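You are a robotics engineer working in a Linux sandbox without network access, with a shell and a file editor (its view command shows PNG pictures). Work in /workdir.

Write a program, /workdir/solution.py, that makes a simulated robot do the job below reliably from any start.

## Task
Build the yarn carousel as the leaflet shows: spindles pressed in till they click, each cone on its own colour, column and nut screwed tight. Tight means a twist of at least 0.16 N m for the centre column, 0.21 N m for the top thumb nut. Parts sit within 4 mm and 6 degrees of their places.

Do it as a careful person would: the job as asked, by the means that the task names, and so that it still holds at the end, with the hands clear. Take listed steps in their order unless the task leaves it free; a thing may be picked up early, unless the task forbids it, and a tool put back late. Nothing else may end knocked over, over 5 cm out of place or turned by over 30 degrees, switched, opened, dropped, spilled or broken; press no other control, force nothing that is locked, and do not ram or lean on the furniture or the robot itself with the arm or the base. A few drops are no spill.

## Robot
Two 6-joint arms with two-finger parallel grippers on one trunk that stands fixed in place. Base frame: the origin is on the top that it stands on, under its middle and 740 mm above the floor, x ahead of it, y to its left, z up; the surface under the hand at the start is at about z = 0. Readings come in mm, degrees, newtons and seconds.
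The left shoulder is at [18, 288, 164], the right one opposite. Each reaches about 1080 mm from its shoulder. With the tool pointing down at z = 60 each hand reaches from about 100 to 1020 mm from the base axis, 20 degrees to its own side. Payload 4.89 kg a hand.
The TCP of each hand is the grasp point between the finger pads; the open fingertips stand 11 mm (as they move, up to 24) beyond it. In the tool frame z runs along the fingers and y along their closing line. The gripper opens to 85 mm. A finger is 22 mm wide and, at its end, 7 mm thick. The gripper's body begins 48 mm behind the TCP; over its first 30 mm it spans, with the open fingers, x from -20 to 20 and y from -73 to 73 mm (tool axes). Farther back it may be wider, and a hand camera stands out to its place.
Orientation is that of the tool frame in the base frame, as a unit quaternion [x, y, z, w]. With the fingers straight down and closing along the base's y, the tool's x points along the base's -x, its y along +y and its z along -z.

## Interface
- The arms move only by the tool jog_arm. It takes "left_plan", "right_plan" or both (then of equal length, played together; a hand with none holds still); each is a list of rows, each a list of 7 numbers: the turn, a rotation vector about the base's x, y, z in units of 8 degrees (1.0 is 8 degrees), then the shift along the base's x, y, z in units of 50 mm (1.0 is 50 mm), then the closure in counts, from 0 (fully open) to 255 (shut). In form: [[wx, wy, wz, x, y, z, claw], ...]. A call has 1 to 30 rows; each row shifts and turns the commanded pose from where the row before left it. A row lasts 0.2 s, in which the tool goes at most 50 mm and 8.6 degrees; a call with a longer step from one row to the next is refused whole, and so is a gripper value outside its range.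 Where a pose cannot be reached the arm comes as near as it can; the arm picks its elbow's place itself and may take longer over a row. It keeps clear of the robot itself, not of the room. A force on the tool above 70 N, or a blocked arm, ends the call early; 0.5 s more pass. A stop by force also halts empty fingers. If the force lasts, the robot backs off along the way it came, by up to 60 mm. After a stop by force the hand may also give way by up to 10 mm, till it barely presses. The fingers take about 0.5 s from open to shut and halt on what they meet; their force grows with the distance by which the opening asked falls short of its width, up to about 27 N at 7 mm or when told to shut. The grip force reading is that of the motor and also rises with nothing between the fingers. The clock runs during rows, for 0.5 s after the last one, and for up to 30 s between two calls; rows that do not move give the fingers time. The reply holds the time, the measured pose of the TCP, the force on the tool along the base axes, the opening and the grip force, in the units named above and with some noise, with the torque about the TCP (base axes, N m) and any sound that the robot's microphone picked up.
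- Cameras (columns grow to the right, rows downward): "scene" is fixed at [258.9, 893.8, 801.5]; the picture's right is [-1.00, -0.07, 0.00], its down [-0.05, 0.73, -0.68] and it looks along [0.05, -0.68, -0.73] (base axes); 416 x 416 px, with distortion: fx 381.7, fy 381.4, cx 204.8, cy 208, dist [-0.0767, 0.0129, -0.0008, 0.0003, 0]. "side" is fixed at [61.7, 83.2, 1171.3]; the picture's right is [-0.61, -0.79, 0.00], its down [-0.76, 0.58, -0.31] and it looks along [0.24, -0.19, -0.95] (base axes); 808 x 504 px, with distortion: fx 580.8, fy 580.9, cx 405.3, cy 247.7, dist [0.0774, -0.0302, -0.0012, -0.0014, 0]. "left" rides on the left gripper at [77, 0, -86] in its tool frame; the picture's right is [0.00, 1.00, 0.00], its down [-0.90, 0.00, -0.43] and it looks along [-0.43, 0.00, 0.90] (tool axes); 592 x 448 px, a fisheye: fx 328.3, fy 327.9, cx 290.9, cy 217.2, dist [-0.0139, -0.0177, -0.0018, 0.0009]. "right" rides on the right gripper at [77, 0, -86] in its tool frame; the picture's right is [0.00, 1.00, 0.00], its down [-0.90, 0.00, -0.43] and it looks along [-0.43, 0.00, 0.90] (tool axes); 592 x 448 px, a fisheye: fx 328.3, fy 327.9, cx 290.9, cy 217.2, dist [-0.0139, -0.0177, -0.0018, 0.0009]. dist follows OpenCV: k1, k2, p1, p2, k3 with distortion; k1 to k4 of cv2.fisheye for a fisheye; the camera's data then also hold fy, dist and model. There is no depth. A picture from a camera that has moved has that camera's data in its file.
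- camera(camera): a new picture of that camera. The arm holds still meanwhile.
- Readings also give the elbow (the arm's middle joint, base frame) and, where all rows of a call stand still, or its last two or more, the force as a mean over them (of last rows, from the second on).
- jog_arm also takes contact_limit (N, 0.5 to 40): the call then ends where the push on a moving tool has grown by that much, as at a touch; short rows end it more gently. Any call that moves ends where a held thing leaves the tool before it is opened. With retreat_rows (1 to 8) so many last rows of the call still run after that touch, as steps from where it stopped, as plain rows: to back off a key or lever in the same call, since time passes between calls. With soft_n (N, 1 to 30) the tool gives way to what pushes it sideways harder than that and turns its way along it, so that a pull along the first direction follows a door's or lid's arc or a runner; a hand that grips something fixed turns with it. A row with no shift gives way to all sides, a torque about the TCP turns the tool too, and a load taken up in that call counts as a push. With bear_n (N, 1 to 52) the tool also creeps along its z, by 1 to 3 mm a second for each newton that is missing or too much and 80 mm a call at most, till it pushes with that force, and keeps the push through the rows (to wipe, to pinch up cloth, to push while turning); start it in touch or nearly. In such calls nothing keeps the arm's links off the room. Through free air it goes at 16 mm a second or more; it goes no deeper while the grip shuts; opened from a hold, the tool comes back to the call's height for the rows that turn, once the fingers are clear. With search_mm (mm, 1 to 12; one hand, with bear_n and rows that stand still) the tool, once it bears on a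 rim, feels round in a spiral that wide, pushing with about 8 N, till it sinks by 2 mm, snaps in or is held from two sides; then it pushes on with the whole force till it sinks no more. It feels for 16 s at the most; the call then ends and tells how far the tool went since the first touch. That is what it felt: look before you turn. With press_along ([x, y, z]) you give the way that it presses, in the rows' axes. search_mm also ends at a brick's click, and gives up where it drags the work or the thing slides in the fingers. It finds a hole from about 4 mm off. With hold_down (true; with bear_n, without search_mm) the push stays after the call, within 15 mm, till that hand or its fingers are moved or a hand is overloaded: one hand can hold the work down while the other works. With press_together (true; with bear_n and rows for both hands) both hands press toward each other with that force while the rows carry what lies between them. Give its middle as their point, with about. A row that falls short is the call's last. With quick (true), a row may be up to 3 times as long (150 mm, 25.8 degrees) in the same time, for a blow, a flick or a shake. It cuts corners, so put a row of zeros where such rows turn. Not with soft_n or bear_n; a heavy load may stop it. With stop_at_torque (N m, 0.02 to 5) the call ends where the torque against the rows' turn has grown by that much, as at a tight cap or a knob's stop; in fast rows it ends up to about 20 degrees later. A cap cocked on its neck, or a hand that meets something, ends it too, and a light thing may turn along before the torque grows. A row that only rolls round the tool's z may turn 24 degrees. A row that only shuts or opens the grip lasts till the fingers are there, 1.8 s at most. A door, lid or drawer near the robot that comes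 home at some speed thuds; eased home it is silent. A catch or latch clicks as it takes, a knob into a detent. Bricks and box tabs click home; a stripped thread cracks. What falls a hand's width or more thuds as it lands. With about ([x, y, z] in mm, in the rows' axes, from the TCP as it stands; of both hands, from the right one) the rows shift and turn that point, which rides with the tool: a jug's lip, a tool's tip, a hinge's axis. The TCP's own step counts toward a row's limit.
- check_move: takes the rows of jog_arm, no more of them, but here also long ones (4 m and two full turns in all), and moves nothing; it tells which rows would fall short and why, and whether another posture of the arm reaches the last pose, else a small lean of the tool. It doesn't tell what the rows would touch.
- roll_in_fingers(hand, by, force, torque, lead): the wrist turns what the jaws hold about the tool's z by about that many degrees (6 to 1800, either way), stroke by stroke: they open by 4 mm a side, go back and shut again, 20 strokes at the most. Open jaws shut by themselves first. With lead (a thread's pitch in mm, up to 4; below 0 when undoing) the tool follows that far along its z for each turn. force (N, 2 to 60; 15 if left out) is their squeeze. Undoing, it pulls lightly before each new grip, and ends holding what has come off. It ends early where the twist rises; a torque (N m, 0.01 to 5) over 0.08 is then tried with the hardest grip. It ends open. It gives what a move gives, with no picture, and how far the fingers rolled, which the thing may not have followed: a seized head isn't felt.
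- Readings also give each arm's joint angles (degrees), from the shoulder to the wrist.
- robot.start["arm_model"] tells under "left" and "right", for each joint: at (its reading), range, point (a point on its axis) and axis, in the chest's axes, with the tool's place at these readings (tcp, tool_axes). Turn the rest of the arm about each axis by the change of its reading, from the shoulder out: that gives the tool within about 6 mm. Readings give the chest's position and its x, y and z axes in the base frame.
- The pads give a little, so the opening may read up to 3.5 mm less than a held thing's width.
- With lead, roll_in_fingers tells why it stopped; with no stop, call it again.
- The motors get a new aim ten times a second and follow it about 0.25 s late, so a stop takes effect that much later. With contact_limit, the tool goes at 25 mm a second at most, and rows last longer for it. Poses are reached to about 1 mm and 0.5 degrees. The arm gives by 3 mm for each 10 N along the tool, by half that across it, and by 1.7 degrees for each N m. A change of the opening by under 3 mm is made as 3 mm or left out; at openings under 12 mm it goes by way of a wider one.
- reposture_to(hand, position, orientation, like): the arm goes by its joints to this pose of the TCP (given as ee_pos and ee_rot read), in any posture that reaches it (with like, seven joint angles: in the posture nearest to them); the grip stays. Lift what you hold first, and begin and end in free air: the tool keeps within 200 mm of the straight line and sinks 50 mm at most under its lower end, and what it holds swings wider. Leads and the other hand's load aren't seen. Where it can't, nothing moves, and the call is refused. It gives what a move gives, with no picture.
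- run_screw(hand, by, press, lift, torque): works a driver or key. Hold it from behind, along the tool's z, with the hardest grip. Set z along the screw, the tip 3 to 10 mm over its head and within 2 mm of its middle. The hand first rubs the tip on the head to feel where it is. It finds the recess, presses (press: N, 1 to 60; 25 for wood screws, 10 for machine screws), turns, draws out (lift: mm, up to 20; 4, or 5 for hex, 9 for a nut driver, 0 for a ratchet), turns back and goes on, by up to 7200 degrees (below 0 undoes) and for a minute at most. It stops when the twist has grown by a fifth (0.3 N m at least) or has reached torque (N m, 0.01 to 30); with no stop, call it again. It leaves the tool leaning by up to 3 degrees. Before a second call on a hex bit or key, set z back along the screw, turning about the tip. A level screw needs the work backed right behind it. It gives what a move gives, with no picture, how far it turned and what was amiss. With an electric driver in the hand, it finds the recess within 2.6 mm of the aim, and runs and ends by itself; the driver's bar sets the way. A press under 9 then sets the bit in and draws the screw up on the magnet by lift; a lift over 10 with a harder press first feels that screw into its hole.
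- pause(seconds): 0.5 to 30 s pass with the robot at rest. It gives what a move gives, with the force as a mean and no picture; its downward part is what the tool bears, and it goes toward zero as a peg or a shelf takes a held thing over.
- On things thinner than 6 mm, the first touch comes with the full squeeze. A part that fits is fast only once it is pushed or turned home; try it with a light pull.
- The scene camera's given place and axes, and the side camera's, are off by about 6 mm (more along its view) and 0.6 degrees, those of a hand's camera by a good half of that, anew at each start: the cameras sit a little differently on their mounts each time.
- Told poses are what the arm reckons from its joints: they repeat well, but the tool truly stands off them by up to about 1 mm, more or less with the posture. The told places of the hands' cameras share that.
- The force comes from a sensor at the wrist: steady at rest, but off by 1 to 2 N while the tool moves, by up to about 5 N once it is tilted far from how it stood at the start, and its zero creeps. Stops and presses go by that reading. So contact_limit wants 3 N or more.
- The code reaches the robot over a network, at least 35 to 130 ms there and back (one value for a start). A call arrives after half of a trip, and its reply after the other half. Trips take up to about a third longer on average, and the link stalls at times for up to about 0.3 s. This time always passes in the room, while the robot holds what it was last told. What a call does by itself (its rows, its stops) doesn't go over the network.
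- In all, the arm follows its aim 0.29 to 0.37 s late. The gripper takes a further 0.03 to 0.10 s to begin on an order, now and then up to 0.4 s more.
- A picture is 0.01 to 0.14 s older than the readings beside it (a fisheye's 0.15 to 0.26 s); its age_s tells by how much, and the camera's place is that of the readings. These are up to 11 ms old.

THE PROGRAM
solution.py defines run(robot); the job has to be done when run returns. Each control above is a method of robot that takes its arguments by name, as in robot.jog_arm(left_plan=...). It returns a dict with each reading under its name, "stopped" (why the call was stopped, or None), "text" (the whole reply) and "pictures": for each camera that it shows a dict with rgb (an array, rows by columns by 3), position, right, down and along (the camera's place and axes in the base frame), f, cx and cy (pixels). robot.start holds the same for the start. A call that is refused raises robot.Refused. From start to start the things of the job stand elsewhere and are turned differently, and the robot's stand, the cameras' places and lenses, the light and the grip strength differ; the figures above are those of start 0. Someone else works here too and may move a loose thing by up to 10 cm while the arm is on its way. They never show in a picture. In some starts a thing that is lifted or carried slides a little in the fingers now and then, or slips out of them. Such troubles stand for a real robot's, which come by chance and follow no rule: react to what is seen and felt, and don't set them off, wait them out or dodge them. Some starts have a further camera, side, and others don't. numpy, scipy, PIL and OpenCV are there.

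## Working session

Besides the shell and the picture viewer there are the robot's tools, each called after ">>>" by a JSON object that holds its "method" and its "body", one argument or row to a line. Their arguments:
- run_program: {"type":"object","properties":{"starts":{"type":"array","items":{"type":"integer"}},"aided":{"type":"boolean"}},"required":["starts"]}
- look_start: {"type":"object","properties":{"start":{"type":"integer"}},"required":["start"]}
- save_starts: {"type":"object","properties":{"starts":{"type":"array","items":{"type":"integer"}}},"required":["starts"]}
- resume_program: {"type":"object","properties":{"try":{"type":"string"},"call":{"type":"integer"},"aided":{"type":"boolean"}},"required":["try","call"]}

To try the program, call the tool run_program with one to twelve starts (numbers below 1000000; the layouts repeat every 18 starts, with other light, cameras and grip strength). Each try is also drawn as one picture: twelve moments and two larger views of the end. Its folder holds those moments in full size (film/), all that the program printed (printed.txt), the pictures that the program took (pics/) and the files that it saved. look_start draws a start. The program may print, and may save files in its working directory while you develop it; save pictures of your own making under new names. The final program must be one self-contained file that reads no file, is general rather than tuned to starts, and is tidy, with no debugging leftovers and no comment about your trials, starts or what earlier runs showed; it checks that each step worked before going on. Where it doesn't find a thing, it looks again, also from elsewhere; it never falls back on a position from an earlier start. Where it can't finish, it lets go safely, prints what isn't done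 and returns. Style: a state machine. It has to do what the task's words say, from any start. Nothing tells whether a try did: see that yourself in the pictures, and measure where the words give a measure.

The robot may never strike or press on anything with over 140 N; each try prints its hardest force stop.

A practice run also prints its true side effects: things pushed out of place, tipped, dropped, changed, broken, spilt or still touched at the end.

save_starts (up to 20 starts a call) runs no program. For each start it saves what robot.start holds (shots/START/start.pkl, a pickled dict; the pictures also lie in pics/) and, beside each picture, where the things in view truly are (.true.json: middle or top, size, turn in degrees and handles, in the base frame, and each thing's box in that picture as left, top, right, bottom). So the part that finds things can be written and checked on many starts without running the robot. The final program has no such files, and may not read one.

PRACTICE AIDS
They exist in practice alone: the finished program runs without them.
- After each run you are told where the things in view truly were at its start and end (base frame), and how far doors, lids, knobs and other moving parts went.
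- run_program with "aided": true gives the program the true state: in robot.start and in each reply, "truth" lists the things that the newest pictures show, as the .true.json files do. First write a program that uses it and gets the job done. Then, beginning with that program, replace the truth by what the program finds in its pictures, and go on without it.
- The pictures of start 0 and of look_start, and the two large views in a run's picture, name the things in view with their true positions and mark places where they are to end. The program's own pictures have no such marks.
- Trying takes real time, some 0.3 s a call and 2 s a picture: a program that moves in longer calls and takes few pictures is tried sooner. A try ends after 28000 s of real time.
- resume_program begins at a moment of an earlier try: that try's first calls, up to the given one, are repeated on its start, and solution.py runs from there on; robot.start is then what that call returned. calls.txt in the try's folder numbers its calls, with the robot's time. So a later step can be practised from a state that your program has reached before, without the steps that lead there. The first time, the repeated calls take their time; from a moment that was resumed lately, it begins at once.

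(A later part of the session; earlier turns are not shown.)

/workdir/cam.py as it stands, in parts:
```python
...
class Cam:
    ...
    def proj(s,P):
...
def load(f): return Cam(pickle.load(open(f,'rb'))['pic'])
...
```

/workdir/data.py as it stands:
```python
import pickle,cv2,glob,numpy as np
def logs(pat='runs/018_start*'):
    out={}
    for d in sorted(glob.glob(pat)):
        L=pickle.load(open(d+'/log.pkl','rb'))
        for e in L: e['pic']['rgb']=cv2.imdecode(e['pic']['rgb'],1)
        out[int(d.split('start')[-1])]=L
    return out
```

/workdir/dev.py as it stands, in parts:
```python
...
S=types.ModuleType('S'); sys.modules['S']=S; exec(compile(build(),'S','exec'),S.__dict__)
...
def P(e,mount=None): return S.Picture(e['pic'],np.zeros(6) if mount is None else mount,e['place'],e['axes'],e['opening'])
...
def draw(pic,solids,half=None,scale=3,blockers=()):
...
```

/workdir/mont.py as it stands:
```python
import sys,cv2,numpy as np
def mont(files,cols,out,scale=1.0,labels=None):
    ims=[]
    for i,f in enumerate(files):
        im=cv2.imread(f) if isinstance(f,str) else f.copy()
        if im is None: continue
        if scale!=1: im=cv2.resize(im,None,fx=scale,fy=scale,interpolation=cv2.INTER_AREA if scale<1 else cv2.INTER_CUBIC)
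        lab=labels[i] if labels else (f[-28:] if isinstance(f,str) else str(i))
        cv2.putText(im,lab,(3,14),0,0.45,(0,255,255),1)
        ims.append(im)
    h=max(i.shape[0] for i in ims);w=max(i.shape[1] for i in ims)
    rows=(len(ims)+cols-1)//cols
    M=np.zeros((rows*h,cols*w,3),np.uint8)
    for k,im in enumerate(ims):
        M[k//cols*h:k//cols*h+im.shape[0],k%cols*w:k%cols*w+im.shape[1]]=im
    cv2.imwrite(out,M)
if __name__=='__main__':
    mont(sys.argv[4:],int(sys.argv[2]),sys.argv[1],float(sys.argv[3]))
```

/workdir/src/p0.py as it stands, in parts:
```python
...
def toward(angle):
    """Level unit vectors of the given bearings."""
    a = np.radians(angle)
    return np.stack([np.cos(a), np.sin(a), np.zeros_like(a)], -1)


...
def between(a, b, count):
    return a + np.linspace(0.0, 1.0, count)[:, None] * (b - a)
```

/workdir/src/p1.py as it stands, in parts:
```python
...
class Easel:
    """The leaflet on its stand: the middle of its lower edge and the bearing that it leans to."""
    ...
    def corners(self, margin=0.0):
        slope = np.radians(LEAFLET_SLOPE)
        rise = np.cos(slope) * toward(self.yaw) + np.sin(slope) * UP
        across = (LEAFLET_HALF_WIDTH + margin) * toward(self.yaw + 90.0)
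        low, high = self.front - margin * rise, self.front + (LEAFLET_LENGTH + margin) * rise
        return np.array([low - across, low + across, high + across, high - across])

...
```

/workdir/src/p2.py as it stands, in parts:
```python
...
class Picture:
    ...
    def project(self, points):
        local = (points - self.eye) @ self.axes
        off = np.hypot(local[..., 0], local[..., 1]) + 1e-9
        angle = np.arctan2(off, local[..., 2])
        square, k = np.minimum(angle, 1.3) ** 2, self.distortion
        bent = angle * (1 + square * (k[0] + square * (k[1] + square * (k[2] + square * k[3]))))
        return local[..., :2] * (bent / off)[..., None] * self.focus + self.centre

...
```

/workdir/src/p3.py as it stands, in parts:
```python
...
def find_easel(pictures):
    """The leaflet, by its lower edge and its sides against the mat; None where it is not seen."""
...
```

View /workdir/v/a.png

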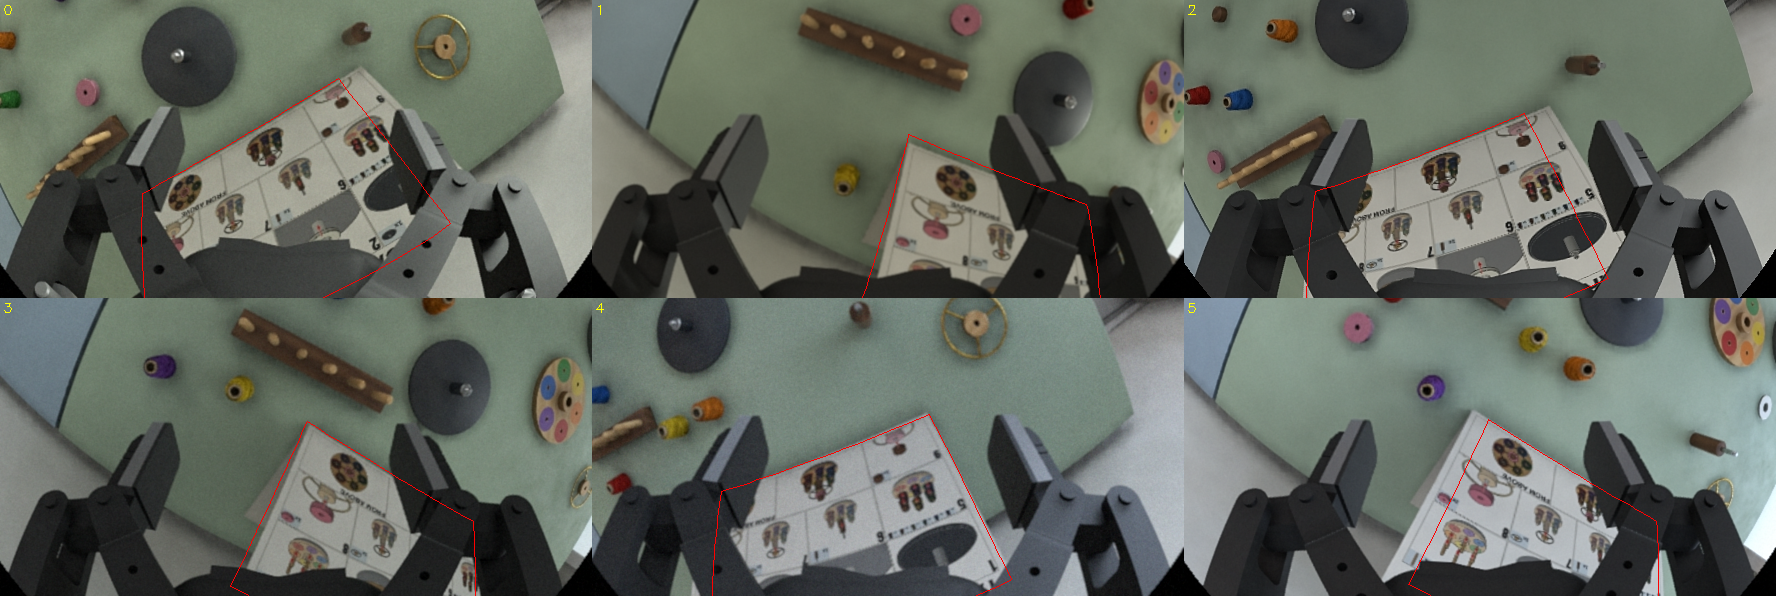

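```bash
cd /workdir; cat > t5.py <<'E'
from dev import *
from scipy.optimize import minimize
np.set_printoptions(precision=2,suppress=True,linewidth=160)
D=logs(); M=pickle.load(open('mounts.pkl','rb'))
import json
for s,L in D.items():
    E=[e for e in L if e['tag'] in('survey','foot')]; pics=[P(e,M[s,e['side']],) for e in E]
    ea=S.find_easel(pics[:5]+pics[9:14])
    W=[cv2.GaussianBlur((p.surfaces==1).astype(np.float32)-(p.surfaces==0),(0,0),2.5)*p.clear for p in pics]
    def sc(x):
        front=np.array([x[0],x[1],0]); sl=np.radians(x[4]); rise=np.cos(sl)*S.toward(x[2])+np.sin(sl)*S.UP; ac=S.toward(x[2]+90)
        al,up=np.linspace(-.95,.95,30)[:,None],np.linspace(15,170,20)[:,None]
        ed=[(front+al*x[3]*ac,rise)]+[(front+k*x[3]*ac+up*rise,-k*ac) for k in(-1,1)]
        i,o=(np.concatenate([e+g*4*n for e,n in ed]) for g in(1,-1))
        t=0
        for p,w in zip(pics,W):
            a,b=(S.ndimage.map_coordinates(w,p.project(q).T[::-1],order=1) for q in (i,o))
            t+=(np.clip(a,0,1)*np.clip(-b,0,1)).sum()
        return -t
    best=None
    for dy in (-15,0,15):
        x0=np.array([*ea.front[:2]+[0,dy],ea.yaw,210,55]); r=minimize(sc,x0,method='Nelder-Mead',options=dict(initial_simplex=np.vstack([x0,x0+np.diag([6,8,2,6,5])]),maxfev=400))
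        if best is None or r.fun<best.fun: best=r
    print(s,best.x,round(best.fun))
    if s==18: X=best.x
st=pickle.load(open('shots/0/start.pkl','rb')); from cam import Cam
ims=[]
for f in ('runs/018_start18/pics/000_side.png','runs/018_start18/pics/000_scene.png','runs/018_start18/pics/000_left.png'):
    j=json.load(open(f[:-3]+'json')); j['rgb']=None; c=Cam(j); im=cv2.imread(f)
    S.LEAFLET_HALF_WIDTH,S.LEAFLET_SLOPE,S.LEAFLET_LENGTH=X[3],X[4],297; q=S.Easel(np.array([X[0],X[1],0]),X[2]).corners()
    for i in range(4): cv2.polylines(im,[c.proj(S.between(q[i],q[(i+1)%4],20)).astype(np.int32)],False,(0,0,255))
    ims.append(im)
mont(ims,3,'v/a.png',.8)
E
python3 t5.py
```

```text
18 [526.09  96.38   4.57 216.3   31.28] -157
19 [544.82  70.55  -5.99 213.25  59.5 ] -145
20 [538.83  26.59  -5.04 214.69  50.3 ] -123
21 [553.26  62.44  -0.56 214.44  28.89] -79
22 [451.21  70.49   2.77 213.21  58.68] -151
23 [515.93  32.81  -2.08 214.05  37.17] -97
```

View /workdir/v/a.png

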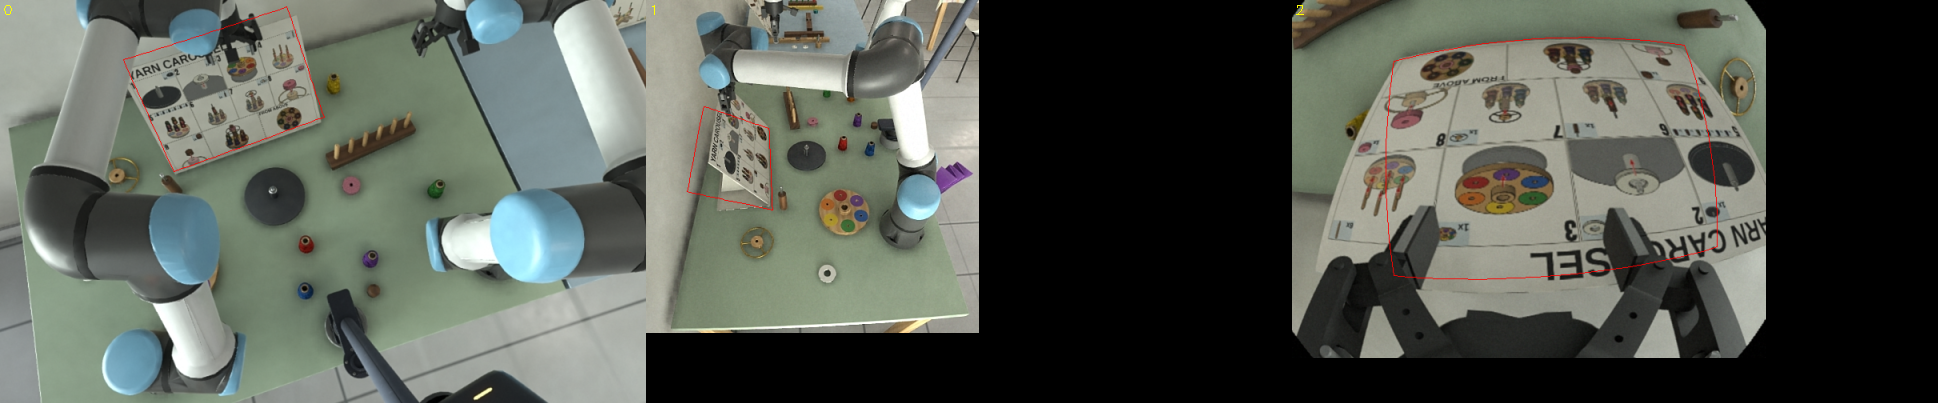

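```bash
cd /workdir; cat > t5.py <<'E'
from dev import *
import json; from cam import Cam
X={18:[526,96,4.5],19:[545,70.5,-6],22:[451,70.5,2.8]}
ims=[]
for s,x in X.items():
  for n in ('left','scene'):
    f=f'runs/018_start{s}/pics/000_{n}.png'
    j=json.load(open(f[:-3]+'json')); j['rgb']=None; c=Cam(j); im=cv2.imread(f)
    for sl,col in ((50,(0,0,255)),(60,(255,0,0))):
        S.LEAFLET_HALF_WIDTH,S.LEAFLET_SLOPE,S.LEAFLET_LENGTH=214,sl,300; q=S.Easel(np.array([x[0],x[1],0]),x[2]).corners()
        for i in range(4): cv2.polylines(im,[c.proj(S.between(q[i],q[(i+1)%4],20)).astype(np.int32)],False,col)
    ims.append(im)
mont(ims[::2]+ims[1::2],3,'v/a.png',1)
E
python3 t5.py
```

```text
(no output)
```

View /workdir/v/a.png

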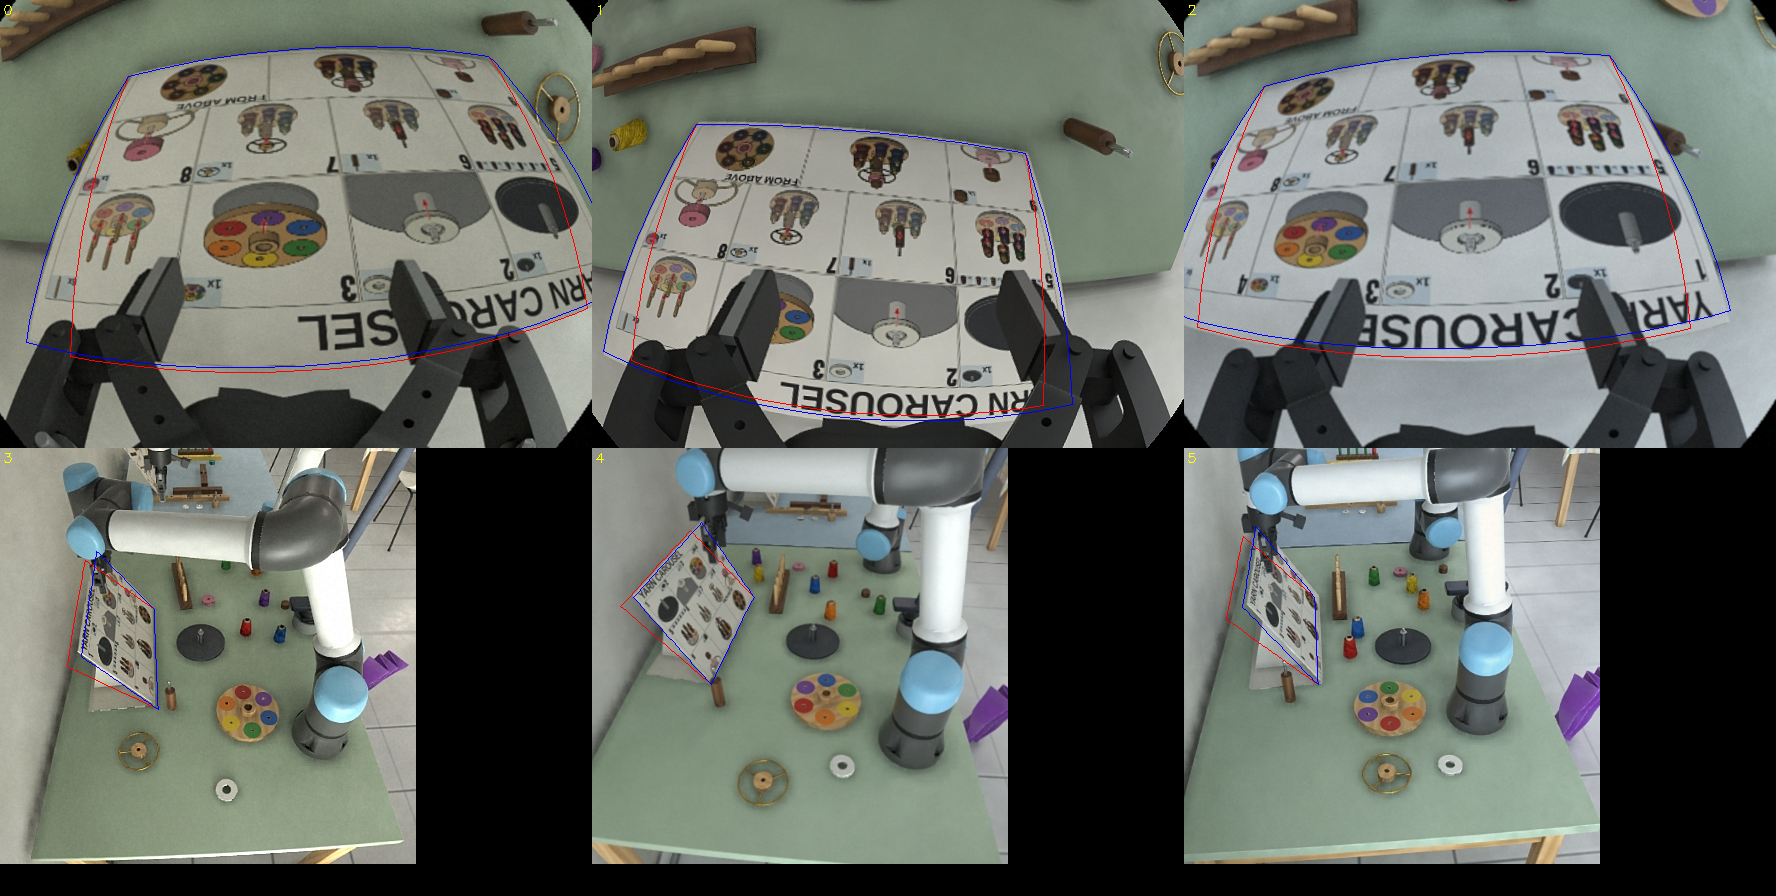

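```bash
cd /workdir; grep -h "roll_in_fingers\|search_mm" runs/0{0,1}*_start0/solution.py | sort -u | cut -c1-220 | head -24; grep -h -i "fingers rolled" runs/*/printed.txt | cut -c1-330 | head -14; grep -h -i "snap" runs/*/printed.txt | cut -c1-260 | head -5
```

```text
        r=x.still(h,10,bear_n=10,search_mm=4); x.show(h,'search10','turnt'); print(x.truth('spindle'))
        r=x.still(h,10,bear_n=10,search_mm=4); x.show(h,'search10','turnt'); print(x.truth('spindle')[k])
        r=x.still(h,10,bear_n=6,search_mm=4); x.show(h,'  search','ring'); print([k for k in r if not k.startswith(('left','right'))])
        x.last=robot.roll_in_fingers(hand=h,by=120,force=30,torque=t,lead=1.25); x.sync(h); x.show(h,'roll','column'); print(x.last['right_joint angles'][-1])
        x.last=robot.roll_in_fingers(hand=h,by=360,force=20,torque=0.2,lead=1.25); x.sync(h); x.show(h,'roll','column'); print(x.last['left_joint angles'],x.truth('foot'),x.truth('turnt'))
        x.last=robot.roll_in_fingers(hand=h,by=720,force=20,torque=0.25,lead=1.25); x.sync(h); x.show(h,'roll','column'); print(x.last['right_joint angles'][-1],x.truth('foot'),x.truth('guide'),x.truth('pad'))
    r=x.still(h,10,bear_n=6,search_mm=4); x.show(h,'ring','ring')
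    r=x.still(h,10,bear_n=6,search_mm=4); x.show(h,'tt','turnt')
    r=x.still(h,10,bear_n=6,search_mm=4,press_along=[0,0,-1]); x.show(h,'tt','turnt')
    x.still(h,10,bear_n=5,search_mm=4); x.show(h,'search')
    x.still(h,10,bear_n=5,search_mm=4); x.show(h,'search'); x.pic(h,'cone_in'); print(x.truth('yarn cone')[0])
    x.still(h,10,bear_n=5,search_mm=4); x.show(h,'search','guide'); x.pic(h,'guide_in')
    x.still(h,10,bear_n=5,search_mm=4); x.show(h,'search','pad')
    x.still(h,10,bear_n=6,search_mm=4); x.show(h,'search','column'); x.pic(h,'col_in')
roll t 232.4 p [370.9, 72.5, 145.5] F [0.0, -0.3, -0.4] T [0.06, 0.01, 0.03] op 41.5 | fingers rolled: 360.0 / strokes: 3 [([371.0, 73.0, 123.0], -33.0, 0)]
roll t 260.2 p [371.5, 72.5, 144.5] F [0.2, -0.1, 0.0] T [0.01, 0.05, 0.01] op 41.5 | fingers rolled: 360.0 / strokes: 3 [([371.0, 73.0, 122.0], -33.0, 0)]
roll t 287.7 p [371.4, 72.3, 143.0] F [0.4, -0.9, -0.2] T [0.12, 0.08, 0.0] op 41.5 | fingers rolled: 360.0 / strokes: 3 [([371.0, 73.0, 120.0], -33.0, 0)]
roll t 323.2 p [371.4, 72.5, 141.7] F [0.3, -0.2, -0.1] T [0.01, 0.05, 0.02] op 41.5 | fingers rolled: 304.0 / strokes: 4 / stopped: the twist at the wrist rose to the torque asked for [([371.0, 73.0, 119.0], -28.0, 0)]
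roll t 334.8 p [371.3, 72.4, 141.9] F [0.0, -0.2, -0.1] T [0.01, -0.02, 0.02] op 41.5 | fingers rolled: 0.0 / strokes: 2 / stopped: the twist at the wrist rose to the torque asked for [([371.0, 73.0, 119.0], -33.0, 0)]
roll t 346.6 p [371.2, 72.3, 142.1] F [0.6, -0.4, -0.1] T [0.05, 0.1, 0.01] op 41.5 | fingers rolled: 0.0 / strokes: 2 / stopped: the twist at the wrist rose to the torque asked for [([371.0, 73.0, 119.0], -33.0, 0)]
roll t 430.2 p [373.0, 69.8, 207.0] F [-0.3, -0.1, -0.7] T [-0.02, -0.01, -0.02] op 0.0 | fingers rolled: 0.0 / strokes: 0 / stopped: the jaws are shut, and hold nothing [([371.0, 73.0, 119.0], -33.0, 0)]
roll t 432.4 p [373.0, 69.8, 207.0] F [-0.1, 0.1, -0.6] T [-0.02, 0.02, -0.02] op 0.0 | fingers rolled: 0.0 / strokes: 0 / stopped: the jaws are shut, and hold nothing [([371.0, 73.0, 119.0], -33.0, 0)]
roll t 434.6 p [373.0, 69.8, 207.0] F [-0.3, 0.3, -0.6] T [-0.05, -0.02, -0.01] op 0.0 | fingers rolled: 0.0 / strokes: 0 / stopped: the jaws are shut, and hold nothing [([371.0, 73.0, 119.0], -33.0, 0)]
roll t 436.8 p [373.0, 69.8, 207.0] F [0.0, 0.1, -0.5] T [-0.01, 0.04, -0.01] op 0.0 | fingers rolled: 0.0 / strokes: 0 / stopped: the jaws are shut, and hold nothing [([371.0, 73.0, 119.0], -33.0, 0)]
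roll t 478.7 p [371.5, 72.9, 204.1] F [-0.4, -0.4, -1.1] T [0.05, -0.05, 0.0] op 47.3 | fingers rolled: 720.0 / strokes: 6 [([371.0, 73.0, 119.0], -33.0, 0)]
roll t 531.8 p [371.3, 73.1, 201.5] F [-0.7, -0.3, -1.2] T [0.05, -0.11, -0.01] op 47.3 | fingers rolled: 720.0 / strokes: 6 [([371.0, 73.0, 119.0], -33.0, 0)]
roll t 585.2 p [370.8, 73.1, 199.5] F [-0.5, 0.1, -0.8] T [0.0, -0.07, 0.01] op 47.3 | fingers rolled: 720.0 / strokes: 6 [([371.0, 73.0, 119.0], -33.0, 0)]
roll t 598.8 p [370.7, 73.1, 199.5] F [-0.4, 0.0, -0.8] T [0.0, -0.04, 0.0] op 47.3 | fingers rolled: 28.0 / strokes: 2 / stopped: the twist at the wrist rose to the torque asked for [([371.0, 73.0, 119.0], -33.0, 0)]
bear16 t 99.1 p [430.0, 51.0, 103.7] F [0.4, -0.2, 15.6] T [-0.02, 0.09, 0.0] op 11.9 | heard: snap 
bear13 t 155.7 p [313.4, 92.8, 104.3] F [-3.5, 0.2, 11.6] T [0.04, 0.0, -0.01] op 11.6 | heard: snap 
```

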